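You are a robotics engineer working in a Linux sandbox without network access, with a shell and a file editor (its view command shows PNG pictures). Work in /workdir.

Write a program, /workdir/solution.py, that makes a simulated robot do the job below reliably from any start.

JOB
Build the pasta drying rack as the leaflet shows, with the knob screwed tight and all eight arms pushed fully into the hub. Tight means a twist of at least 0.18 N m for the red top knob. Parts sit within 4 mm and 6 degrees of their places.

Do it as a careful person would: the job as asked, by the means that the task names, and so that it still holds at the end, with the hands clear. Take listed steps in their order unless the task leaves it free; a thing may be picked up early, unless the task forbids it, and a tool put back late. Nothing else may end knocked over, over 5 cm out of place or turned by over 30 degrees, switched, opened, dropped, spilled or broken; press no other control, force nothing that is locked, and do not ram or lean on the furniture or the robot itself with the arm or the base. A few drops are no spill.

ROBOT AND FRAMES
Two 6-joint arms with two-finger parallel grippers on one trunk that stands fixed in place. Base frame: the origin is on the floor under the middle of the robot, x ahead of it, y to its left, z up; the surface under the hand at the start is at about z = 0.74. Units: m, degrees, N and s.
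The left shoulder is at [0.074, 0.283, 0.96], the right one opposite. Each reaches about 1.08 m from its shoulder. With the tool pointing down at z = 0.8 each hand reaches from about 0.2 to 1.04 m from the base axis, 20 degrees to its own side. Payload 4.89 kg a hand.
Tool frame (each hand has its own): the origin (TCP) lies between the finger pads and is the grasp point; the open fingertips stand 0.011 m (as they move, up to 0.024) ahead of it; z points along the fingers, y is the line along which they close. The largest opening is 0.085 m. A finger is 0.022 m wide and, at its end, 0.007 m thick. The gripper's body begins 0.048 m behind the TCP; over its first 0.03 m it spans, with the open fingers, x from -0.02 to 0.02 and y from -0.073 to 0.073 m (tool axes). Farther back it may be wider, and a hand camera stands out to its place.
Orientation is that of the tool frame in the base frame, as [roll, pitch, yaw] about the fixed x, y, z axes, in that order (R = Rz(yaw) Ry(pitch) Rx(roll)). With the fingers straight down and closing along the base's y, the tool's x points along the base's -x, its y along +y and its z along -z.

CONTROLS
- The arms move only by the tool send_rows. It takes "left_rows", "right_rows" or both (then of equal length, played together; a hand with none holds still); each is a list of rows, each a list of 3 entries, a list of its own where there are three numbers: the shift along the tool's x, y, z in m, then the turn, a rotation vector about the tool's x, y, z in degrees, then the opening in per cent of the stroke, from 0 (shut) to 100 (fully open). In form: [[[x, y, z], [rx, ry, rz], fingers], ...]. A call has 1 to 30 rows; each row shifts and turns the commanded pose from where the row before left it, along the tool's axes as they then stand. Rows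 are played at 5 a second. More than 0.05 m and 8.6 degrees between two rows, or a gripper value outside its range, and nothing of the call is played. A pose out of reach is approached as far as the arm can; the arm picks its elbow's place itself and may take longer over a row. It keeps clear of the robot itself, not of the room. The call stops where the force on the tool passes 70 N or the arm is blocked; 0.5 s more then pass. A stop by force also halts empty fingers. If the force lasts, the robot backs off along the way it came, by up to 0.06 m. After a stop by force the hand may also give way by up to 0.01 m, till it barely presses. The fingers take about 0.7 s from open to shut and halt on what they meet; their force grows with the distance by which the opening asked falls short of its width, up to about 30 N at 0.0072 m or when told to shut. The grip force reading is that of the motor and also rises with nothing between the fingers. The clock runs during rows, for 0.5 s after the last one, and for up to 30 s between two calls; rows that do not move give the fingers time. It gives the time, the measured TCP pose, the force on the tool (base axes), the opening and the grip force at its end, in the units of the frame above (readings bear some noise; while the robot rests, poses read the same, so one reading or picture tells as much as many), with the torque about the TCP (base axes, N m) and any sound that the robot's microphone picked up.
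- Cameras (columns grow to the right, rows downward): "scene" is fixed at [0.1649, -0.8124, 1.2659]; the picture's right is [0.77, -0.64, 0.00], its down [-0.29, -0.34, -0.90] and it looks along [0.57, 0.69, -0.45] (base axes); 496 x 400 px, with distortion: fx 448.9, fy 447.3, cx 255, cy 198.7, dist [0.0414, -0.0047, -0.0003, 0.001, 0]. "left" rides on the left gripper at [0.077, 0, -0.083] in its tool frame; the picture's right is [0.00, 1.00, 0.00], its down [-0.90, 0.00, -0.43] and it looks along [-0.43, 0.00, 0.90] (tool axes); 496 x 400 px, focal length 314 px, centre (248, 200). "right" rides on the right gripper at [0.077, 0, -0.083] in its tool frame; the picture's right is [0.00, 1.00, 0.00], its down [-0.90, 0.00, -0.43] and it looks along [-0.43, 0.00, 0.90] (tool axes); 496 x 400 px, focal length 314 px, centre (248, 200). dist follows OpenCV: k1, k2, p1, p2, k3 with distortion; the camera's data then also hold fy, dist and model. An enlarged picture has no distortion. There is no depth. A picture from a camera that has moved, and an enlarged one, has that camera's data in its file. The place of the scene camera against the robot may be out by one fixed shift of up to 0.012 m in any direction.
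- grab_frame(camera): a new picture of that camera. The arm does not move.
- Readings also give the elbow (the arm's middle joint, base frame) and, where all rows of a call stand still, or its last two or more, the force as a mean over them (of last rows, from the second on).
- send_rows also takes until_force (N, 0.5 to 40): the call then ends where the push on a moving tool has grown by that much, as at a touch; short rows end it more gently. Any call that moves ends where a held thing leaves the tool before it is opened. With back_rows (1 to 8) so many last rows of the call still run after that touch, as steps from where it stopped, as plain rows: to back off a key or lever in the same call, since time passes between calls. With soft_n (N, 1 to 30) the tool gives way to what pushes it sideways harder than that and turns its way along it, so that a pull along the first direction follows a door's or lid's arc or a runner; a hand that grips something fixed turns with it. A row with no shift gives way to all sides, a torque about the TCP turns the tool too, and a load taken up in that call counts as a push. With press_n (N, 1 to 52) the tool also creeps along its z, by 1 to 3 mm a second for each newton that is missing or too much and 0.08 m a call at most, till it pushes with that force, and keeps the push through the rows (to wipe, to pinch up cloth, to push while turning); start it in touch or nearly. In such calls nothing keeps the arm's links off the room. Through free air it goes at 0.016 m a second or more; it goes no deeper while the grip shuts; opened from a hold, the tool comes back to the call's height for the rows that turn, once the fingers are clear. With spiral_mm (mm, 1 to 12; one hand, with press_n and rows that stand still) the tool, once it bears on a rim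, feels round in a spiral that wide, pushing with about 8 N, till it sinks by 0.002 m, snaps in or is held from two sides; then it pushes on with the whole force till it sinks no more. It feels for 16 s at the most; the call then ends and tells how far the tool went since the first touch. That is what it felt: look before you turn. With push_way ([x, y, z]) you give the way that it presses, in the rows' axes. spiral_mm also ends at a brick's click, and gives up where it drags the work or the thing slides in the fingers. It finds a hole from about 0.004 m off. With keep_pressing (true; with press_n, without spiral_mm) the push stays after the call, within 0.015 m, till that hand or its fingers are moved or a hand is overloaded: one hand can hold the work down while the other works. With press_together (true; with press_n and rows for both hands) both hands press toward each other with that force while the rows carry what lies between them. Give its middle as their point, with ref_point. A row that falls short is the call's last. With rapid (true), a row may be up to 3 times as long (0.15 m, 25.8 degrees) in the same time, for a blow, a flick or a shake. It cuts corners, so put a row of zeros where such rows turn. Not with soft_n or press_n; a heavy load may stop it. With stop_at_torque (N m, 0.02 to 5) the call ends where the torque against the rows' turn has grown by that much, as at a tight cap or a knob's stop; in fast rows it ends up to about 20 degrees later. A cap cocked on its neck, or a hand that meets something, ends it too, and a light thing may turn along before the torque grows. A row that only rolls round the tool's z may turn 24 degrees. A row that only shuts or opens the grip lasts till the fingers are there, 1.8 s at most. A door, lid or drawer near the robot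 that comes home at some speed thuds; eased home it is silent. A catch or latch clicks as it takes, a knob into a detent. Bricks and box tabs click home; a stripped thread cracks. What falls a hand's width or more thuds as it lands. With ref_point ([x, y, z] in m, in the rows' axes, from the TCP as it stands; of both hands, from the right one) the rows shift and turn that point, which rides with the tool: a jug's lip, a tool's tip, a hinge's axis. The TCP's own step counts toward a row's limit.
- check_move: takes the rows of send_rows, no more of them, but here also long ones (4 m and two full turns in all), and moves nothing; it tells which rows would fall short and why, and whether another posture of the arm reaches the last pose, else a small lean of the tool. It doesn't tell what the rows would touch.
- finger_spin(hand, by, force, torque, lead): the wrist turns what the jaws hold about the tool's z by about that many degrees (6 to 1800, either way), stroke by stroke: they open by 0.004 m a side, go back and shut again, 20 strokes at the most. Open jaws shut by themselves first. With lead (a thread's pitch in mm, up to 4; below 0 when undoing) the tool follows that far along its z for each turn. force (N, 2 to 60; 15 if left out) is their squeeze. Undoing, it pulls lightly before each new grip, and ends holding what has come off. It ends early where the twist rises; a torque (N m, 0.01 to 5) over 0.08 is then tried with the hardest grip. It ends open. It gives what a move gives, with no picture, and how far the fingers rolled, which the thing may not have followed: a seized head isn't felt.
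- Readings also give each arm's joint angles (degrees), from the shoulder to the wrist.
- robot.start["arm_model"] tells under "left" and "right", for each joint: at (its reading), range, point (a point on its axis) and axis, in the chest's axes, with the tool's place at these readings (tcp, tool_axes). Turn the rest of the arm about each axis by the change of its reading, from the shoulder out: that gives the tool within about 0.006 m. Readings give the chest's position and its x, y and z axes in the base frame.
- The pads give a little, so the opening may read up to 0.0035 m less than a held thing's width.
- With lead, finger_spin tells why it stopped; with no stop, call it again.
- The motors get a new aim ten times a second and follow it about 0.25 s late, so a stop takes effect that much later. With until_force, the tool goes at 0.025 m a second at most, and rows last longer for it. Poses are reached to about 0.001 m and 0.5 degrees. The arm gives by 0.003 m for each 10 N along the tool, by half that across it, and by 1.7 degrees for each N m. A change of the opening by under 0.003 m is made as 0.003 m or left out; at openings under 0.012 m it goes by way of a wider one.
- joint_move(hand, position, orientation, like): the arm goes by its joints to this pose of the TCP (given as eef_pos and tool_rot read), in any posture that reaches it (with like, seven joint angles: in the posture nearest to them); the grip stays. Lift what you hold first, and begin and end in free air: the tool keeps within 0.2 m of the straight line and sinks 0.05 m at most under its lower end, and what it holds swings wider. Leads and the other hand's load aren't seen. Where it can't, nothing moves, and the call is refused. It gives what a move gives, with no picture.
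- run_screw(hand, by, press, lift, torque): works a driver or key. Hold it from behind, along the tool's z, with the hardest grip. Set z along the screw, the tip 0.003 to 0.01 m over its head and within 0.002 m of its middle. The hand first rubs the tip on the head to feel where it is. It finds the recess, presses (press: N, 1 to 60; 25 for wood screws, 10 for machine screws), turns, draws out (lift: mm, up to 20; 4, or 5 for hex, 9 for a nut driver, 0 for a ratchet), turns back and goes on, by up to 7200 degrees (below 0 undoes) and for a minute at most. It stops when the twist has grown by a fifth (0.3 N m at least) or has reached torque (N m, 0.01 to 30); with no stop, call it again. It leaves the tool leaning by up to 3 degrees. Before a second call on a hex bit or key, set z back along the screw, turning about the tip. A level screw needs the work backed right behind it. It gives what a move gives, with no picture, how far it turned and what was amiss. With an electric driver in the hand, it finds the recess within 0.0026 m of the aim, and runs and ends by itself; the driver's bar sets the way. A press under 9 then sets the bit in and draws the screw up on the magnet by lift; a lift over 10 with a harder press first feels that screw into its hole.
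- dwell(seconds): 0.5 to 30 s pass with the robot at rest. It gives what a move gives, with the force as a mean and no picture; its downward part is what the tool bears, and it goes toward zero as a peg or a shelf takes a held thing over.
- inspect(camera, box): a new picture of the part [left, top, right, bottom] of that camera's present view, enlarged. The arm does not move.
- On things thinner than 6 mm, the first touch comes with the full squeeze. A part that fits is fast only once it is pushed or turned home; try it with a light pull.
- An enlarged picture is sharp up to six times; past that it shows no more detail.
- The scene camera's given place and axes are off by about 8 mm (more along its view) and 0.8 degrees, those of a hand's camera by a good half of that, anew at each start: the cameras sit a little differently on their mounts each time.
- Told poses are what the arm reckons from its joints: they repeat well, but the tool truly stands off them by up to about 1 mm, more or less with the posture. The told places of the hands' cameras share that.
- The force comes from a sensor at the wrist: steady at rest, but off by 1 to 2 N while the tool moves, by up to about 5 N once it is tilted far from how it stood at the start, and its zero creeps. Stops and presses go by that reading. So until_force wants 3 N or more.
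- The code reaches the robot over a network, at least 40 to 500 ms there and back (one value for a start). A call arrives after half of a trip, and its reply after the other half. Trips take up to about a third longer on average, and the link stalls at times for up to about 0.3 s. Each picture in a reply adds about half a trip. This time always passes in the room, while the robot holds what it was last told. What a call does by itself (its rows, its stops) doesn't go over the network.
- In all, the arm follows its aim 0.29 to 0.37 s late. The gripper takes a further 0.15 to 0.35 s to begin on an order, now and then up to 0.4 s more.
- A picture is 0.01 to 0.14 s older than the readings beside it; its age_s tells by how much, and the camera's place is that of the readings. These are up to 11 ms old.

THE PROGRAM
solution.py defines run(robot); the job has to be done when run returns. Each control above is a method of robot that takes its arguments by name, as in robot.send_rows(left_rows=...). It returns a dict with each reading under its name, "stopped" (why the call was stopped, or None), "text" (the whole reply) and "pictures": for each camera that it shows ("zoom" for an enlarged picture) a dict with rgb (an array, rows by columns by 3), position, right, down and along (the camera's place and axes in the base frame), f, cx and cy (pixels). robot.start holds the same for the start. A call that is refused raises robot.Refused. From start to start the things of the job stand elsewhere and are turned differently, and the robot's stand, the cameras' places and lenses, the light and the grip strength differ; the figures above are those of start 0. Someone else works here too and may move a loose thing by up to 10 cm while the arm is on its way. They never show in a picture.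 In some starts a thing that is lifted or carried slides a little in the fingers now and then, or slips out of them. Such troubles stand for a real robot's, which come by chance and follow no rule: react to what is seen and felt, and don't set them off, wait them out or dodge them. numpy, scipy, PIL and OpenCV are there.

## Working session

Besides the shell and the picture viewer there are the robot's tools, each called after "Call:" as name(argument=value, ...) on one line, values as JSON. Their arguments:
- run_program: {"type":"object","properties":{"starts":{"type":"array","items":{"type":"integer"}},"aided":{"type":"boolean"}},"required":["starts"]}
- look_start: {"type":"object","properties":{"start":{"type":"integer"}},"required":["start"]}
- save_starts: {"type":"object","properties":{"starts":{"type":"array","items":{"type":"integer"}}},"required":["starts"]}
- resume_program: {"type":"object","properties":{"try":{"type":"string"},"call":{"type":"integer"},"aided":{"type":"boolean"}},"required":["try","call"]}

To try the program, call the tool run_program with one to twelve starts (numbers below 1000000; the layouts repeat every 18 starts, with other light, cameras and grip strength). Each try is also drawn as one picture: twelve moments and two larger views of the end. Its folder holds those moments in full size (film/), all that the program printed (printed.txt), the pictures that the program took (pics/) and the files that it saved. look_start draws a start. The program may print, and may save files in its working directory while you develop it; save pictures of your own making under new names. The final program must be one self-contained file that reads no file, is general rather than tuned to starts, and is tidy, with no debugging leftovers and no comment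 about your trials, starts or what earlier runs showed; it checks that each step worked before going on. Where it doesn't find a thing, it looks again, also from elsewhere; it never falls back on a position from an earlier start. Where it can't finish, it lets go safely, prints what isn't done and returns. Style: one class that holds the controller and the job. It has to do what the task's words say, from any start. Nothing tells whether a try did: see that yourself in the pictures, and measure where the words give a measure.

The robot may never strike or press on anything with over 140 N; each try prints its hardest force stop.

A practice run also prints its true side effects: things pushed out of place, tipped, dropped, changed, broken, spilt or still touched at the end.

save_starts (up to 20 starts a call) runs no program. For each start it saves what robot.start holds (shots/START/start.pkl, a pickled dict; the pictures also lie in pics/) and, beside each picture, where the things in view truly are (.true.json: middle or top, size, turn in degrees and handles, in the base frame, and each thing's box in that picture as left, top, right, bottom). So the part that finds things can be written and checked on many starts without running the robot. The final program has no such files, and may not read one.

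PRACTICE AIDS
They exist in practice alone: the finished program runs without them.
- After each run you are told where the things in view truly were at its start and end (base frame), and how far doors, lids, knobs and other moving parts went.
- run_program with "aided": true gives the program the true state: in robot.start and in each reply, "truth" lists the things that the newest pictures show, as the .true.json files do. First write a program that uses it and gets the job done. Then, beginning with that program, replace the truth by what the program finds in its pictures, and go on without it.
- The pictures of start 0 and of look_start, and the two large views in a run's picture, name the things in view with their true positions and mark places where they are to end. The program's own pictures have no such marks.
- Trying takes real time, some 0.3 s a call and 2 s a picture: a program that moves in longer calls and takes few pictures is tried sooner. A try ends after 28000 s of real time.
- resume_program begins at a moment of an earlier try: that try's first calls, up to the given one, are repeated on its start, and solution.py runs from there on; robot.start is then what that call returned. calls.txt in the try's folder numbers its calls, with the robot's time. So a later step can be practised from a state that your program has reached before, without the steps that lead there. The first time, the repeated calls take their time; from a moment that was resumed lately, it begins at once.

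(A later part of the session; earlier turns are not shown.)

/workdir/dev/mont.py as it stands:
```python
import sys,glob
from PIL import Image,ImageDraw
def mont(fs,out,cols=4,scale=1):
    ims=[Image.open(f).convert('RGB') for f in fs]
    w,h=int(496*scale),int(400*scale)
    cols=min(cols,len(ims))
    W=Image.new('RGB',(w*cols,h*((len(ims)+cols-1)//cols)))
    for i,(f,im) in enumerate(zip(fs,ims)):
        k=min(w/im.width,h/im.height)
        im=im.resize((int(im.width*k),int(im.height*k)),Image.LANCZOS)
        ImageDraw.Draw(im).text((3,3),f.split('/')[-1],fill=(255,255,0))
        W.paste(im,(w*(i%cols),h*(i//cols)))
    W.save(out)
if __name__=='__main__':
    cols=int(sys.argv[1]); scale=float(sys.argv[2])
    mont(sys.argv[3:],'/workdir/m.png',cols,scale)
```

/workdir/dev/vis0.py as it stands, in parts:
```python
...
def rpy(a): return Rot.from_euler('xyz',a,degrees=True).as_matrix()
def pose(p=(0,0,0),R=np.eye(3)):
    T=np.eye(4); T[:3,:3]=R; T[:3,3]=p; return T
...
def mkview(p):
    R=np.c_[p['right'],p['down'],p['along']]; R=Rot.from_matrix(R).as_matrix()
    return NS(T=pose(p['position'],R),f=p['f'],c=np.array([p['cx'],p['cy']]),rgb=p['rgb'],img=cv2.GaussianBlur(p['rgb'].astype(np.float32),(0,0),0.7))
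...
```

View /workdir/m.png

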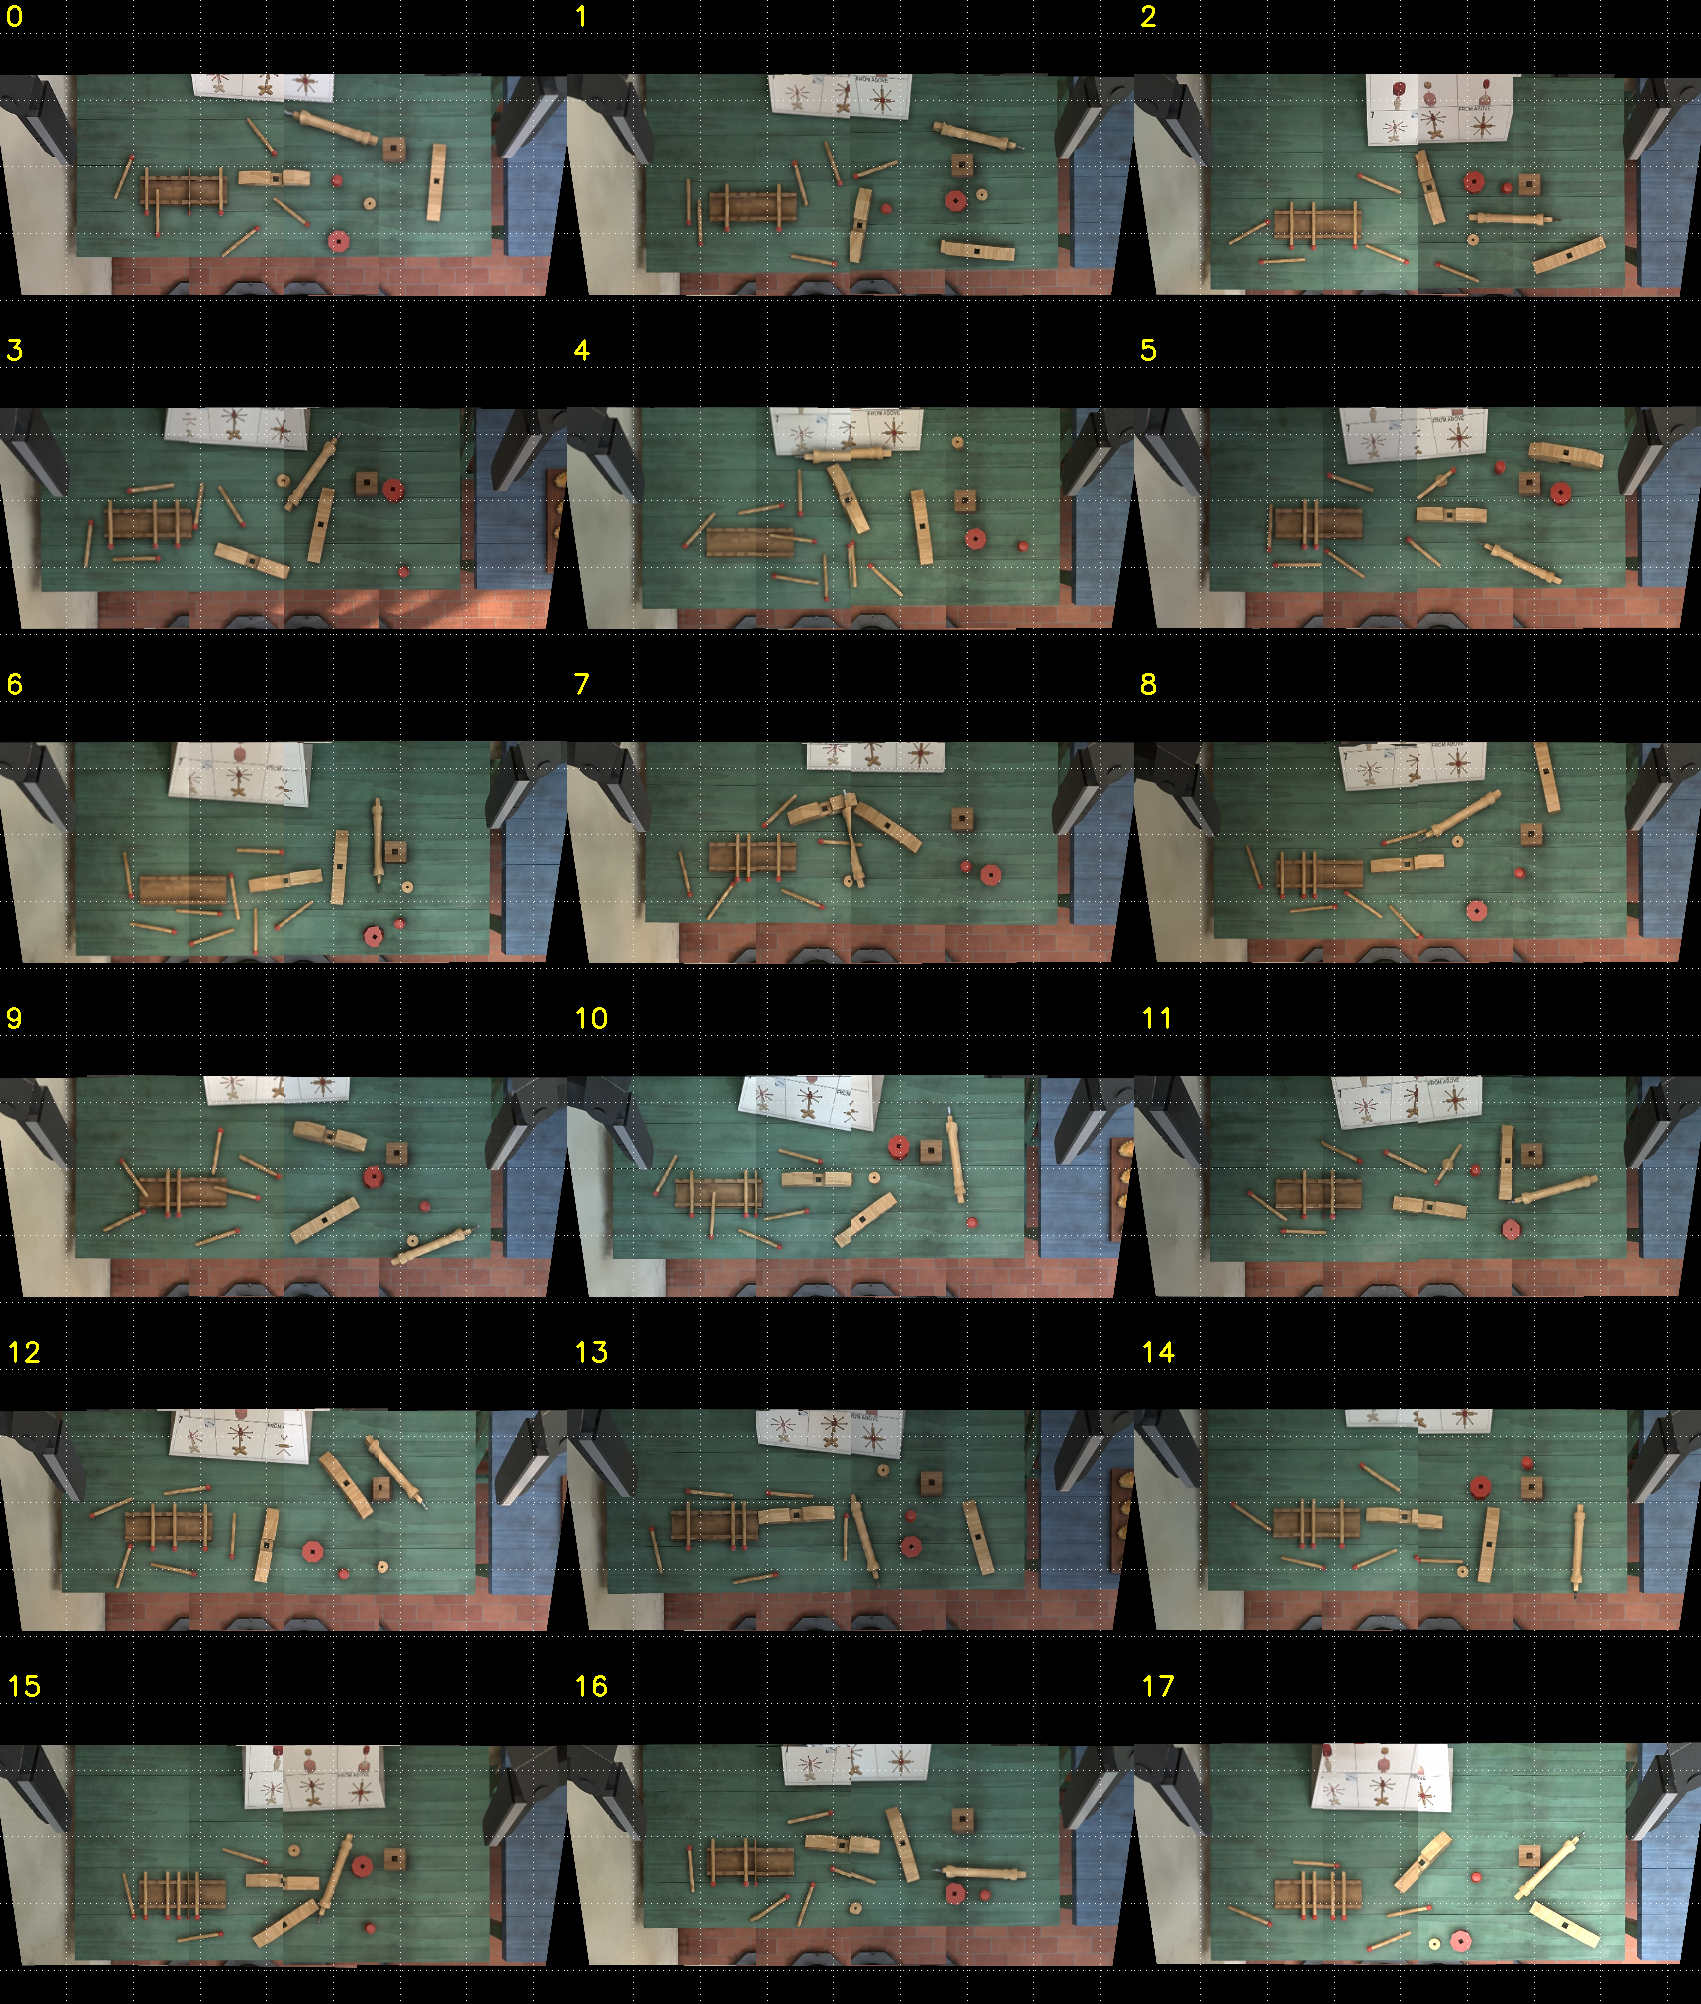

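```bash
cd /workdir && ls -la . src dev && cat src/a_geometry.py src/b_shapes.py
```

```text
.:
total 14728
drwxr-xr-x  8 agent agent    4096 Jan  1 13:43 .
drwxr-xr-x 22 root  root     4096 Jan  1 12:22 ..
drwxr-xr-x  2 agent agent    4096 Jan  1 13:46 dev
-rw-r--r--  1 agent agent 3116538 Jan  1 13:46 m.png
-rw-r--r--  1 agent agent 2755313 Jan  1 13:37 m1.png
-rw-r--r--  1 agent agent 2834129 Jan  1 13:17 m_left.png
-rw-r--r--  1 agent agent 3062218 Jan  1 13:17 m_right.png
-rw-r--r--  1 agent agent 3266848 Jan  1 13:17 m_scene.png
drwxr-xr-x  2 agent agent    4096 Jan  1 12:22 pics
drwxr-xr-x 24 agent agent    4096 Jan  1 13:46 runs
drwxr-xr-x 20 agent agent    4096 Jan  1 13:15 shots
-rw-r--r--  1 agent agent    4203 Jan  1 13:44 solution.py
drwxr-xr-x  2 agent agent    4096 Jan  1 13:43 src
drwxr-xr-x  3 agent agent    4096 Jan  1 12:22 start0

dev:
total 68
drwxr-xr-x 2 agent agent 4096 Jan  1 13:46 .
drwxr-xr-x 8 agent agent 4096 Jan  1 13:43 ..
-rw-r--r-- 1 agent agent  256 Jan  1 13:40 C0.npy
-rw-r--r-- 1 agent agent 2046 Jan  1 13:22 base0.py
-rw-r--r-- 1 agent agent  798 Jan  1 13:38 base1.py
-rw-r--r-- 1 agent agent 1569 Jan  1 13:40 cal0.py
-rw-r--r-- 1 agent agent  830 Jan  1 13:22 e1.py
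-rw-r--r-- 1 agent agent 2215 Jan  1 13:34 e2.py
-rw-r--r-- 1 agent agent 1629 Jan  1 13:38 e3.py
-rw-r--r-- 1 agent agent  445 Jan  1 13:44 e4.py
-rw-r--r-- 1 agent agent 4326 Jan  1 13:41 geo0.py
-rw-r--r-- 1 agent agent 1075 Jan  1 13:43 geo1.py
-rw-r--r-- 1 agent agent 1280 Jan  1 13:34 kin.py
-rw-r--r-- 1 agent agent  673 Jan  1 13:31 mont.py
-rw-r--r-- 1 agent agent 1024 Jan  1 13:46 ortho0.py
-rw-r--r-- 1 agent agent 3501 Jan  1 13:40 vis0.py

src:
total 20
drwxr-xr-x 2 agent agent 4096 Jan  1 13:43 .
drwxr-xr-x 8 agent agent 4096 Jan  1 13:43 ..
-rw-r--r-- 1 agent agent 1780 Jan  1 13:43 a_geometry.py
-rw-r--r-- 1 agent agent 4627 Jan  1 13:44 b_shapes.py
"""Builds the pasta drying rack: feet, post, hub, collar, knob and eight arms."""
from itertools import product
from types import SimpleNamespace as Record

import cv2
import numpy as np
from scipy import ndimage
from scipy.spatial import ConvexHull, cKDTree
from scipy.spatial.transform import Rotation

X, Y, Z = np.eye(3)


# ---------------------------------------------------------------- poses (4 x 4 matrices)

def pose(place=(0, 0, 0), axes=np.eye(3)):
    out = np.eye(4)
    out[:3, :3], out[:3, 3] = axes, place
    return out


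def shift(*vector):
    return pose(np.ravel(vector))


def turn(axis, degrees):
    return pose(axes=Rotation.from_rotvec(np.radians(degrees) * np.asarray(axis)).as_matrix())


def twist(vector):
    """The pose of a shift (m) and a rotation vector (radians)."""
    return pose(vector[:3], cv2.Rodrigues(np.asarray(vector[3:], float))[0])


def inverse(frame):
    return pose(-frame[:3, :3].T @ frame[:3, 3], frame[:3, :3].T)


def apply(frame, points):
    return np.asarray(points) @ frame[:3, :3].T + frame[:3, 3]


def length(vectors):
    return np.linalg.norm(vectors, axis=-1)


def unit(vector):
    return np.asarray(vector) / max(length(vector), 1e-12)


def heading(vector):
    return np.degrees(np.arctan2(vector[1], vector[0]))


def angle(a, b):
    return np.degrees(np.arccos(np.clip(unit(a) @ unit(b), -1, 1)))


def rotation_vector(start, end):
    """The turn from one pose to another, in degrees about the axes of the first."""
    return Rotation.from_matrix(start[:3, :3].T @ end[:3, :3]).as_rotvec(degrees=True)


def tool_down(place, yaw=0.0, tilt=0.0):
    """A tool pose with the fingers down; a positive tilt swings them to the camera's side."""
    return shift(place) @ turn(Z, yaw) @ turn(Y, 180 + tilt)


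# ---------------------------------------------------------------- the parts

FOOT_HEIGHT, POST_BODY, HUB_HEIGHT, COLLAR_HEIGHT = 0.028, 0.200, 0.028, 0.012
TENON, TOP_TENON, STUD, THREAD_PITCH_MM = 0.0267, 0.026, 0.026, 1.25
HUB_RADIUS, HOLE_DEPTH, ARM_LENGTH = 0.029, 0.018, 0.140


def ring(radius, z, corners=32):
    around = (np.arange(corners) + 0.5) * 2 * np.pi / corners
    return np.c_[radius * np.cos(around), radius * np.sin(around), np.full(corners, z)] / 1000


def polygon(width, z, corners):
    return ring(width / 2 / np.cos(np.pi / corners), z, corners)


def turned(*profile):
    """A convex solid turned about z, from (z, radius) pairs in mm."""
    return np.vstack([ring(radius, z) for z, radius in profile])


def prism(corners, *profile):
    """A convex prism along z, from (z, width across the flats) pairs in mm."""
    return np.vstack([polygon(width, z, corners) for z, width in profile])


def plank(*profile):
    """A convex piece of a foot, from (x, z) pairs in mm."""
    return np.array([(x, y, z) for x, z in profile for y in (-18, 18)]) / 1000


def shape(solids, rims=(), middle=0.0):
    """Convex solids and hole rims with their colours, the middle, and points on the surface."""
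    skin = []
    for corners, _ in solids:
        hull = ConvexHull(corners)
        low, high = corners.min(0) - 0.002, corners.max(0) + 0.002
        grid = np.stack(np.meshgrid(*map(np.arange, low, high, [0.003] * 3)), -1).reshape(-1, 3)
        outside = grid @ hull.equations[:, :3].T + hull.equations[:, 3]
        gap, face = outside.max(1), outside.argmax(1)
        near = abs(gap) < 0.0018
        skin.append(grid[near] - gap[near, None] * hull.equations[face[near], :3])
    return Record(solids=solids, rims=rims, middle=middle * Z, skin=np.vstack(skin))


def foot(notch_up):
    outer = [(110, 0), (110, 16.4), (70.7, 28)]
    if notch_up:
        half = plank((18.2, 0), *outer, (19.6, 28), (18.2, 26.6))
    else:
        half = plank((18.2, 1.4), (19.6, 0), *outer, (18.2, 28))
    low = 0 if notch_up else 14
    bridge = plank((-18.2, low), (18.2, low), (18.2, low + 14), (-18.2, low + 14))
    rims = [(polygon(16.3, low + 14, 4), Z, "wood"), (polygon(16.3, low, 4), -Z, "wood")]
    return shape([(half, "wood"), (half * (-1, 1, 1), "wood"), (bridge, "wood")], rims, 0.014)


SHAPES = {
    "lower foot": foot(notch_up=True),
    "upper foot": foot(notch_up=False),
    "post": shape([(prism(4, (-26.7, 12.6), (-24.8, 16), (0, 16)), "wood"),
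                   (turned((0, 17), (9, 17), (20, 12)), "wood"),
                   (turned((20, 12), (29.3, 14.6), (39.7, 12)), "wood"),
                   (turned((39.7, 12), (174.5, 12)), "wood"),
                   (turned((174.5, 12), (187.6, 17), (200, 17)), "wood"),
                   (prism(4, (200, 12), (223.7, 12), (226.2, 8)), "wood"),
                   (turned((226.2, 3.8), (252, 3.8)), "steel")], middle=0.105),
    "hub": shape([(prism(8, (0, 58), (28, 58)), "red")],
                 [(polygon(12.35, 28, 4), Z, "red"), (polygon(12.35, 0, 4), -Z, "red")], 0.014),
    "collar": shape([(turned((0, 16.6), (0.4, 17), (11.6, 17), (12, 16.6)), "wood")],
                    [(ring(4.4, 12), Z, "wood"), (ring(4.4, 0), -Z, "wood")], 0.006),
    "knob": shape([(turned((0, 12), (4.4, 12)), "red"),
                   (turned((4.4, 12), (8, 16), (22, 16), (29, 12), (30.5, 1)), "red")],
                  [(ring(4, 0), -Z, "red")], 0.015),
    "arm": shape([(turned((0, 3.7), (2.1, 5), (125, 5)), "wood"),
                  (turned((125, 5), (128, 7.4), (132, 8), (136, 7.4), (140, 4)), "red")], middle=0.070),
}

# Where each part sits in the frame of the lower foot.
SEATS = {
    "lower foot": pose(),
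    "upper foot": turn(Z, 90),
    "post": shift(FOOT_HEIGHT * Z),
    "hub": shift((FOOT_HEIGHT + POST_BODY) * Z),
    "collar": shift((FOOT_HEIGHT + POST_BODY + HUB_HEIGHT) * Z),
    "knob": shift((FOOT_HEIGHT + POST_BODY + HUB_HEIGHT + COLLAR_HEIGHT) * Z),
}


def arm_seat(hole):
    """Where an arm sits in the frame of the hub; its z runs from its tip to its ball."""
    return turn(Z, 45 * hole) @ shift(HUB_RADIUS - HOLE_DEPTH, 0, HUB_HEIGHT / 2) @ turn(Y, 90)


def joined(placed):
    """One shape out of (name, pose) pairs."""
    return Record(
        solids=[(apply(at, c), colour) for name, at in placed for c, colour in SHAPES[name].solids],
        rims=[(apply(at, c), at[:3, :3] @ n, colour) for name, at in placed for c, n, colour in SHAPES[name].rims],
        middle=apply(placed[0][1], SHAPES[placed[0][0]].middle),
        skin=np.vstack([apply(at, SHAPES[name].skin) for name, at in placed]))
```

```bash
cd /workdir && cat dev/vis0.py dev/kin.py dev/cal0.py dev/base1.py dev/ortho0.py solution.py
```

```text
import numpy as np, cv2, pickle
from types import SimpleNamespace as NS
from scipy.spatial.transform import Rotation as Rot
def rpy(a): return Rot.from_euler('xyz',a,degrees=True).as_matrix()
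def pose(p=(0,0,0),R=np.eye(3)):
    T=np.eye(4); T[:3,:3]=R; T[:3,3]=p; return T
def rot(ax,d): return Rot.from_euler(ax,d,degrees=True).as_matrix()
def apply(T,P): return np.asarray(P)@T[:3,:3].T+T[:3,3]
def twist(x): return pose(x[:3],Rot.from_rotvec(x[3:]).as_matrix())
def ring(r,z,n=32):
    a=(np.arange(n)+.5)*2*np.pi/n
    return np.c_[r*np.cos(a),r*np.sin(a),np.full(n,z)]
def prism(w,z,n): return ring(w/2/np.cos(np.pi/n),z,n)
def lathe(*prof): return np.vstack([ring(r,z) for z,r in prof])
def mkview(p):
    R=np.c_[p['right'],p['down'],p['along']]; R=Rot.from_matrix(R).as_matrix()
    return NS(T=pose(p['position'],R),f=p['f'],c=np.array([p['cx'],p['cy']]),rgb=p['rgb'],img=cv2.GaussianBlur(p['rgb'].astype(np.float32),(0,0),0.7))
def project(v,P,T=None):
    T=v.T if T is None else T
    q=(P-T[:3,3])@T[:3,:3]
    return q[...,:2]/q[...,2:]*v.f+v.c
def outline(m,T,v,step=4):
    hulls=[]
    for P in m.solids:
        uv=project(v,apply(T,P)); i=cv2.convexHull(uv.astype(np.float32),returnPoints=False)[:,0]
        hulls.append((P[i],uv[i],1))
    loops=list(hulls)
    eye=apply(np.linalg.inv(T),v.T[:3,3])
    for P,n in m.rims:
        d=eye-P.mean(0)
        if d@n>0.25*np.linalg.norm(d): loops.append((P,project(v,apply(T,P)),-1))
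    X=[];N=[]
    for k,(P,uv,s) in enumerate(loops):
        P=np.vstack([P,P[:1]]); uv=np.vstack([uv,uv[:1]]); e=np.diff(uv,axis=0); L=np.linalg.norm(e,axis=1)+1e-9
        sg=np.sign(np.sum(uv[:-1,0]*uv[1:,1]-uv[1:,0]*uv[:-1,1]))
        c=np.r_[0,np.cumsum(L)]; t=np.arange(step/2,c[-1],step); j=np.searchsorted(c,t)-1
        x=P[j]+(P[j+1]-P[j])*((t-c[j])/L[j])[:,None]; n=s*sg*np.c_[e[j,1],-e[j,0]]/L[j,None]
        u=project(v,apply(T,x)); ok=(u>3).all(1)&(u<np.array(v.rgb.shape[1::-1])-4).all(1)
        if s>0:
            for kk,(_,h,_) in enumerate(hulls):
                if kk==k: continue
                ee=np.roll(h,-1,0)-h; w=(u+n*1.0)[:,None]-h
                ok&=~((ee[:,0]*w[...,1]-ee[:,1]*w[...,0])>=0).all(1)
        X.append(x[ok]);N.append(n[ok])
    return np.vstack(X),np.vstack(N)
def edges(v,u,n,reach):
    K=int(np.ceil(reach))+3; t=np.arange(-K,K+1)
    g=(u[:,None]+n[:,None]*t[None,:,None]-0.5).astype(np.float32)
    s=cv2.remap(v.img,g[...,0],g[...,1],cv2.INTER_LINEAR,borderMode=cv2.BORDER_REPLICATE)
    s=s[...,0]-s[...,1]
    d=s[:,:-2]-s[:,2:]; tt=t[1:-1]
    j=np.argmax((d*np.exp(-.5*(tt/(reach+1))**2))[:,2:-2],1)+2; i=np.arange(len(u))
    w=np.clip(np.stack([d[i,j+k] for k in range(-2,3)],1)-0.3*d[i,j][:,None],0,None)+1e-9
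    off=tt[j]+w@np.arange(-2,3)/w.sum(1)
    return off,d[i,j]>6
def gn(res,x,nprior,scale,it=3):
    for _ in range(it):
        r=res(x); J=np.stack([(res(x+1e-6*e)-r)/1e-6 for e in np.eye(len(x))],1)
        w=1/(1+(r/scale)**2); 
        if nprior: w[-nprior:]=1
        x=x-np.linalg.solve(J.T@(J*w[:,None])+1e-6*np.eye(len(x)),J.T@(w*r))
    return x,r
def draw(v,m,T,k=2,col=(0,255,255),im=None):
    im=cv2.resize(v.rgb,None,fx=k,fy=k,interpolation=cv2.INTER_CUBIC) if im is None else im
    X,N=outline(m,T,v,3)
    for u in project(v,apply(T,X))*k-.5: cv2.circle(im,(int(round(u[0])),int(round(u[1]))),1,col,-1)
    return im
def hubm(w=.058,h=.028,s=.0128): return NS(solids=[np.vstack([prism(w,-h/2,8),prism(w,h/2,8)])],rims=[(prism(s,h/2,4),np.array([0,0,1.]))])
import numpy as np
Z=np.array([0,0,1.]); BASE=np.array([0.06,-0.42,0.96]); M=np.diag([1.,-1,1])
def fk(h,q):
    q1,q2,_,q4,q5,q6,q7=np.radians(q)
    u=np.array([np.cos(q1),np.sin(q1),0]); v=np.cross(Z,u)
    E=BASE+0.007*v+0.425*(np.sin(q2)*u+np.cos(q2)*Z)
    W1=E+0.392*(np.sin(q2+q4)*u+np.cos(q2+q4)*Z); W2=W1+0.127*v
    f=q2+q4-q5; a=np.cos(f)*u-np.sin(f)*Z; d=-np.cos(f)*Z-np.sin(f)*u
    W3=W2+0.1*a; tz=np.sin(q6)*d+np.cos(q6)*v
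    tx=-np.cos(q7)*a-np.sin(q7)*np.cross(tz,a)
    R=np.c_[tx,np.cross(tz,tx),tz]; p=W3+0.242*tz
    if h=='left': return M@p,M@R@M
    return p,R
def ik(h,p,R,flip=1):
    if h=='left': p,R=M@p,M@R@M
    tz=R[:,2]; W=p-0.242*tz-BASE; r=np.hypot(W[0],W[1])
    if r<0.14: return None
    q1=np.arctan2(W[1],W[0])-np.arcsin(0.134/r)
    u=np.array([np.cos(q1),np.sin(q1),0]); v=np.cross(Z,u)
    q6=flip*np.arccos(np.clip(tz@v,-1,1)); d=(tz-np.cos(q6)*v)/np.sin(q6)
    f=np.arctan2(-d@u,-d[2]); a=np.cos(f)*u-np.sin(f)*Z
    w=W-0.1*a; x,z=w@u,w[2]; c=(x*x+z*z-0.425**2-0.392**2)/(2*0.425*0.392)
    if abs(c)>1: return None
    q4=np.arccos(c); q2=np.arctan2(x,z)-np.arctan2(0.392*np.sin(q4),0.425+0.392*c)
    q7=np.arctan2(-R[:,0]@np.cross(tz,a),-R[:,0]@a)
    q=np.degrees([q1,q2,0,q4,q2+q4-f,q6,q7]); q[4]=(q[4]+76)%360-76
    return q
import sys; sys.path.insert(0,'/workdir/dev')
from vis0 import *
L=pickle.load(open('/workdir/runs/004_start0/log.pkl','rb'))[:12]
V=[mkview(l[2]) for l in L]; T0=[v.T.copy() for v in V]
for l,v in zip(L[:4],V):
    Tt=pose(l[3]['right_eef_pos'],rpy(l[3]['right_tool_rot'])); print((np.linalg.inv(Tt)@v.T).round(4)[:3].ravel())
H=pose([.579,-.216,.754],rot('z',-94)); C=np.eye(4); s=.0128; fs=1
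f0=[v.f for v in V]
for reach in (0.007,0.004,0.002,0.001,0.0005,0.0005):
    m=hubm(s=s); obs=[]
    for v,t in zip(V,T0):
        v.T=t@C; X,N=outline(m,H,v); u=project(v,apply(H,X)); px=v.f/np.linalg.norm(H[:3,3]-v.T[:3,3])
        off,ok=edges(v,u,N,reach*px); obs.append((v,X[ok],N[ok],(u+N*off[:,None])[ok],px))
    def res(x):
        out=[]
        for v,X,N,U,px in obs:
            X=X.copy(); rim=np.abs(X[:,:2]).max(1)<0.01; X[rim,:2]*=1+x[12]
            out.append(((project(v,apply(H@twist(x[:6]),X),v.T@twist(x[6:12]))-U)*N).sum(1)/px*1000)
        return np.concatenate(out)
    x,r=gn(res,np.zeros(13),0,reach*400); H=H@twist(x[:6]); C=C@twist(x[6:12]); s*=1+x[12]
    print(reach,np.median(abs(r)),H[:3,3].round(5),Rot.from_matrix(H[:3,:3]).as_euler('xyz',degrees=True).round(2),C[:3,3].round(5),Rot.from_matrix(C[:3,:3]).as_rotvec(degrees=True).round(3),s)
# per view residual pose
for v,X,N,U,px in obs:
    f=lambda x:((project(v,apply(pose(x[:3])@H@twist(np.r_[0,0,0,x[3:]]),X))-U)*N).sum(1)/px*1000
    x,r=gn(f,np.zeros(6),0,0.2,5); print((x[:3]*1000).round(2),np.degrees(x[3:]).round(2),np.median(abs(r)).round(3))
np.save('/workdir/dev/C0.npy',C)
class B2(B):
    def goj(s,h,p,R,g=None):
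        p=np.array(p,float); p0,R0=s.pose(h); q0=ik(h,p0,R0); q1=ik(h,p,R)
        g=s.grip[h] if g is None else g; s.grip[h]=g
        n=1
        while True:
            P=[(p0+(p-p0)*i/n,fk(h,q0+(q1-q0)*i/n)[1]) for i in range(n+1)]
            rows=[[list(map(float,a[1].T@(b[0]-a[0]))),list(map(float,Rot.from_matrix(a[1].T@b[1]).as_rotvec(degrees=True))),g] for a,b in zip(P,P[1:])]
            if all(np.linalg.norm(r[0])<0.048 and np.linalg.norm(r[1])<8.4 for r in rows): break
            n+=1
        for i in range(0,len(rows),30): s.last=s.r.send_rows(**{h+'_rows':rows[i:i+30]})
        q,Q=s.pose(h)
        print('go',h,np.round(p,4),'err',np.round((q-p)*1000,1),np.round(Rot.from_matrix(R.T@Q).as_rotvec(degrees=True),2),s.last['stopped'])
import sys; sys.path.insert(0,'/workdir/dev')
from vis0 import *
import glob
from PIL import Image
xs=np.arange(1.3,0.3,-0.003); ys=np.arange(0.8,-0.9,-0.003)
G=np.stack([*np.meshgrid(xs,ys,indexing='ij'),np.full((len(xs),len(ys)),0.745)],-1)
W=Image.new('RGB',(len(ys)*3,len(xs)*6))
for s in range(18):
    d=sorted(glob.glob(f'/workdir/runs/00[67]_start{s}'))[0]
    L=pickle.load(open(d+'/log.pkl','rb')); out=np.zeros(G.shape,np.uint8); best=np.full(G.shape[:2],9.)
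    for l in L:
        v=mkview(l[2]); uv=project(v,G).astype(np.float32)
        im=cv2.remap(v.rgb,uv[...,0]-.5,uv[...,1]-.5,cv2.INTER_LINEAR)
        c=np.abs(G[...,1]-v.T[1,3])+9*((uv<0).any(-1)|(uv>(496,400)).any(-1))
        m=c<best; out[m]=im[m]; best[m]=c[m]
    for x in (0.4,0.6,0.8,1.0,1.2): out[int((1.3-x)/.003),::6]=255
    for y in (-.8,-.6,-.4,-.2,0,.2,.4,.6): out[::6,int((.8-y)/.003)]=255
    cv2.putText(out,str(s),(5,25),0,0.9,(255,255,0),2)
    W.paste(Image.fromarray(out),(len(ys)*(s%3),len(xs)*(s//3)))
W.save('/workdir/m.png')
import numpy as np, time, pickle
from scipy.spatial.transform import Rotation as Rot
def rpy(a): return Rot.from_euler('xyz',a,degrees=True).as_matrix()
def Rz(d): return Rot.from_euler('z',d,degrees=True).as_matrix()
def Ry(d): return Rot.from_euler('y',d,degrees=True).as_matrix()
def Rx(d): return Rot.from_euler('x',d,degrees=True).as_matrix()
DOWN=np.diag([-1.,1,-1])
class B:
    def __init__(s,robot):
        s.r=robot; s.last=robot.start; s.grip={'left':100,'right':100}; s.log=[]
    def pose(s,h): return np.array(s.last[h+'_eef_pos']),rpy(s.last[h+'_tool_rot'])
    def rows(s,h,p,R,g=None,step=0.045,ang=8,n=None):
        p0,R0=s.pose(h)
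        g=s.grip[h] if g is None else g
        rv=Rot.from_matrix(R0.T@R).as_rotvec(degrees=True)
        n=n or int(max(1,np.ceil(np.linalg.norm(p-p0)/step),np.ceil(np.linalg.norm(rv)/ang)))
        out=[];Rc=R0
        for i in range(n):
            out.append([list(map(float,Rc.T@(p-p0)/n)),list(map(float,rv/n)),g])
            Rc=Rc@Rot.from_rotvec(rv/n,degrees=True).as_matrix()
        return out
    def go(s,h,p,R,g=None,v=False,step=0.045,ang=8,n=None,**k):
        p=np.array(p,float)
        rows=s.rows(h,p,R,g,step,ang,n)
        if g is not None: s.grip[h]=g
        t=time.time()
        for i in range(0,len(rows),30):
            s.last=s.r.send_rows(**{h+'_rows':rows[i:i+30]},**k)
        q,Q=s.pose(h)

        if v: print(s.last['text'])
        return s.last
    def cam_pose(s,target,R,dist):
        # TCP such that camera axis hits target at dist
        a=R@np.array([-0.43,0,0.903]); c=np.array(target)-a*dist
        return c-R@np.array([0.077,0,-0.083])
    def zoom(s,h,z,c=(248,200)):
        w,hh=248/z,200/z
        r=s.r.inspect(camera=h,box=[int(c[0]-w),int(c[1]-hh),int(c[0]+w),int(c[1]+hh)])
        return r['pictures']['zoom']
import numpy as np
Z=np.array([0,0,1.]); BASE=np.array([0.06,-0.42,0.96]); M=np.diag([1.,-1,1])
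def fk(h,q):
    q1,q2,_,q4,q5,q6,q7=np.radians(q)
    u=np.array([np.cos(q1),np.sin(q1),0]); v=np.cross(Z,u)
    E=BASE+0.007*v+0.425*(np.sin(q2)*u+np.cos(q2)*Z)
    W1=E+0.392*(np.sin(q2+q4)*u+np.cos(q2+q4)*Z); W2=W1+0.127*v
    f=q2+q4-q5; a=np.cos(f)*u-np.sin(f)*Z; d=-np.cos(f)*Z-np.sin(f)*u
    W3=W2+0.1*a; tz=np.sin(q6)*d+np.cos(q6)*v
    tx=-np.cos(q7)*a-np.sin(q7)*np.cross(tz,a)
    R=np.c_[tx,np.cross(tz,tx),tz]; p=W3+0.242*tz
    if h=='left': return M@p,M@R@M
    return p,R
def ik(h,p,R,flip=1):
    if h=='left': p,R=M@p,M@R@M
    tz=R[:,2]; W=p-0.242*tz-BASE; r=np.hypot(W[0],W[1])
    if r<0.14: return None
    q1=np.arctan2(W[1],W[0])-np.arcsin(0.134/r)
    u=np.array([np.cos(q1),np.sin(q1),0]); v=np.cross(Z,u)
    q6=flip*np.arccos(np.clip(tz@v,-1,1)); d=(tz-np.cos(q6)*v)/np.sin(q6)
    f=np.arctan2(-d@u,-d[2]); a=np.cos(f)*u-np.sin(f)*Z
    w=W-0.1*a; x,z=w@u,w[2]; c=(x*x+z*z-0.425**2-0.392**2)/(2*0.425*0.392)
    if abs(c)>1: return None
    q4=np.arccos(c); q2=np.arctan2(x,z)-np.arctan2(0.392*np.sin(q4),0.425+0.392*c)
    q7=np.arctan2(-R[:,0]@np.cross(tz,a),-R[:,0]@a)
    q=np.degrees([q1,q2,0,q4,q2+q4-f,q6,q7]); q[4]=(q[4]+76)%360-76
    return q
class B2(B):
    def goj(s,h,p,R,g=None):
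        p=np.array(p,float); p0,R0=s.pose(h); q0=ik(h,p0,R0); q1=ik(h,p,R)
        g=s.grip[h] if g is None else g; s.grip[h]=g
        n=1
        while True:
            P=[(p0+(p-p0)*i/n,fk(h,q0+(q1-q0)*i/n)[1]) for i in range(n+1)]
            rows=[[list(map(float,a[1].T@(b[0]-a[0]))),list(map(float,Rot.from_matrix(a[1].T@b[1]).as_rotvec(degrees=True))),g] for a,b in zip(P,P[1:])]
            if all(np.linalg.norm(r[0])<0.048 and np.linalg.norm(r[1])<8.4 for r in rows): break
            n+=1
        for i in range(0,len(rows),30): s.last=s.r.send_rows(**{h+'_rows':rows[i:i+30]})
        q,Q=s.pose(h)

def run(robot):
    b=B2(robot)
    R=DOWN@Ry(15)
    for h,y in (('left',0.38),('left',0.09),('left',None),('right',-0.19),('right',-0.48)):
        if y is None: b.goj(h,[0.55,0.4,1.14],R); continue
        b.goj(h,[0.67,y,1.14],R)
        r=robot.grab_frame(camera=h)
        b.log.append(('survey',h,r['pictures'][h],{k:v for k,v in b.last.items() if k not in('pictures','text')},r.get('truth')))
    pickle.dump(b.log,open('log.pkl','wb'))
```

View /workdir/start0/pics/000_scene.png

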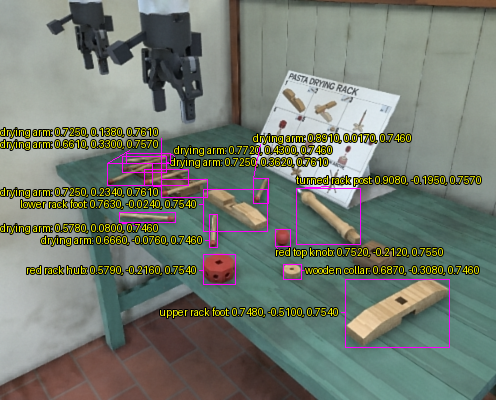

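```bash
cd /workdir && cat > /tmp/a.py <<'E'
import sys; sys.path.insert(0,'/workdir/dev')
from vis0 import *
import glob
for s in range(0,18,3):
    S=pickle.load(open(f'shots/{s}/start.pkl','rb'))
    for h in ('left','right'):
        v=mkview(S['pictures'][h]); T=pose(S[h+'_eef_pos'],rpy(S[h+'_tool_rot'])); M=np.linalg.inv(T)@v.T
        print(s,h,(M[:3,3]*1000).round(1),M[:3,2].round(4),M[:3,0].round(4),v.f,v.c)
L=pickle.load(open('runs/006_start0/log.pkl','rb'))
for t in L[2][4]['right'] if isinstance(L[2][4],dict) else L[2][4]: print(t)
print(S['pictures']['left'].keys(), S['pictures']['left']['position'],S['pictures']['left']['right'])
E
python3 /tmp/a.py; python3 dev/mont.py 4 1 runs/006_start0/pics/00[1-9]_*.png runs/007_start17/pics/00[1-9]_*.png runs/007_start13/pics/00[1-9]_*.png; ls runs/006_start0/pics
```

```text
0 left [ 77.4   0.6 -82.5] [-0.4303 -0.0013  0.9027] [-5.0e-04  1.0e+00  1.2e-03] 313.5 [248. 200.]
0 right [ 76.9   0.7 -81.8] [-4.295e-01 -6.000e-04  9.031e-01] [-7.e-04  1.e+00  4.e-04] 313.5 [248. 200.]
3 left [ 76.2  -0.3 -82.7] [-0.4299 -0.001   0.9029] [0.0013 1.     0.0017] 313.5 [248. 200.]
3 right [ 77.   -0.8 -82.1] [-4.306e-01 -8.000e-04  9.025e-01] [0.0013 1.     0.0015] 313.5 [248. 200.]
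6 left [ 77.2  -0.2 -82.6] [-4.313e-01 -8.000e-04  9.022e-01] [-1.e-04  1.e+00  9.e-04] 313.5 [248. 200.]
6 right [ 77.6   0.2 -81.9] [-4.314e-01 -1.000e-04  9.021e-01] [-2.e-04  1.e+00  1.e-04] 313.5 [248. 200.]
9 left [ 76.8  -0.9 -82.4] [-4.299e-01 -2.000e-04  9.029e-01] [5.e-04 1.e+00 4.e-04] 313.5 [248. 200.]
9 right [ 77.4  -0.9 -81.7] [-4.292e-01  6.000e-04  9.032e-01] [ 5.e-04  1.e+00 -4.e-04] 313.5 [248. 200.]
12 left [ 76.5  -0.2 -82.6] [-4.295e-01  9.000e-04  9.031e-01] [ 7.e-04  1.e+00 -7.e-04] 313.5 [248. 200.]
12 right [ 76.4  -0.5 -82.1] [-0.4292 -0.      0.9032] [-2.e-04  1.e+00 -1.e-04] 313.5 [248. 200.]
15 left [ 77.4  -0.  -82.7] [-4.296e-01 -9.000e-04  9.030e-01] [-1.7e-03  1.0e+00  2.0e-04] 313.5 [248. 200.]
15 right [ 77.6   0.6 -81.9] [-0.4301 -0.0011  0.9028] [-1.e-03  1.e+00  7.e-04] 313.5 [248. 200.]
{'name': 'lower rack foot', 'centre': [0.763, -0.024, 0.754], 'size': [0.22, 0.036, 0.028], 'yaw': -92.0, 'tilt': 0, 'foot_top_z': [0.74, 0.768]}
{'name': 'upper rack foot', 'centre': [0.748, -0.51, 0.754], 'size': [0.036, 0.22, 0.028], 'yaw': 85.0, 'tilt': 0, 'foot_top_z': [0.74, 0.768]}
{'name': 'turned rack post', 'centre': [0.908, -0.195, 0.757], 'size': [0.034, 0.034, 0.279], 'yaw': 162.0, 'tilt': 90, 'foot_top_z': [0.739, 0.774]}
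{'name': 'red rack hub', 'centre': [0.579, -0.216, 0.754], 'size': [0.058, 0.058, 0.028], 'yaw': -94.0, 'tilt': 0, 'foot_top_z': [0.74, 0.768]}
{'name': 'wooden collar', 'centre': [0.687, -0.308, 0.746], 'size': [0.034, 0.034, 0.012], 'yaw': 136.0, 'tilt': 0, 'foot_top_z': [0.74, 0.752]}
{'name': 'drying arm', 'centre': [0.725, 0.362, 0.761], 'size': [0.14, 0.016, 0.016], 'yaw': 180.0, 'tilt': 0, 'foot_top_z': [0.753, 0.769]}
{'name': 'drying arm', 'centre': [0.772, 0.43, 0.746], 'size': [0.14, 0.016, 0.016], 'yaw': -23.0, 'tilt': 15, 'foot_top_z': [0.735, 0.757]}
{'name': 'drying arm', 'centre': [0.578, 0.08, 0.746], 'size': [0.14, 0.016, 0.016], 'yaw': -52.0, 'tilt': 15, 'foot_top_z': [0.735, 0.757]}
{'name': 'drying arm', 'centre': [0.891, 0.017, 0.746], 'size': [0.14, 0.016, 0.016], 'yaw': -143.0, 'tilt': 15, 'foot_top_z': [0.735, 0.757]}
{'name': 'drying arm', 'centre': [0.725, 0.234, 0.761], 'size': [0.14, 0.016, 0.016], 'yaw': 180.0, 'tilt': 0, 'foot_top_z': [0.753, 0.769]}
{'name': 'drying arm', 'centre': [0.666, -0.076, 0.746], 'size': [0.14, 0.016, 0.016], 'yaw': -127.0, 'tilt': 15, 'foot_top_z': [0.735, 0.757]}
{'name': 'drying arm', 'centre': [0.661, 0.33, 0.757], 'size': [0.14, 0.016, 0.016], 'yaw': -179.0, 'tilt': 8, 'foot_top_z': [0.739, 0.775]}
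{'name': 'drying arm', 'centre': [0.725, 0.138, 0.761], 'size': [0.14, 0.016, 0.016], 'yaw': 180.0, 'tilt': 0, 'foot_top_z': [0.753, 0.769]}
{'name': 'red top knob', 'centre': [0.752, -0.212, 0.755], 'size': [0.032, 0.032, 0.031], 'yaw': 79.0, 'tilt': 0, 'foot_top_z': [0.74, 0.771]}
dict_keys(['position', 'right', 'down', 'along', 'f', 'cx', 'cy', 'age_s', 'rgb']) [0.5971 0.4245 1.1336] [-1.8e-03  1.0e+00 -2.0e-04]
000_left.json
000_left.png
000_right.json
000_right.png
000_scene.json
000_scene.png
002_left.json
002_left.png
004_left.json
004_left.png
008_right.json
008_right.png
010_right.json
010_right.png
```

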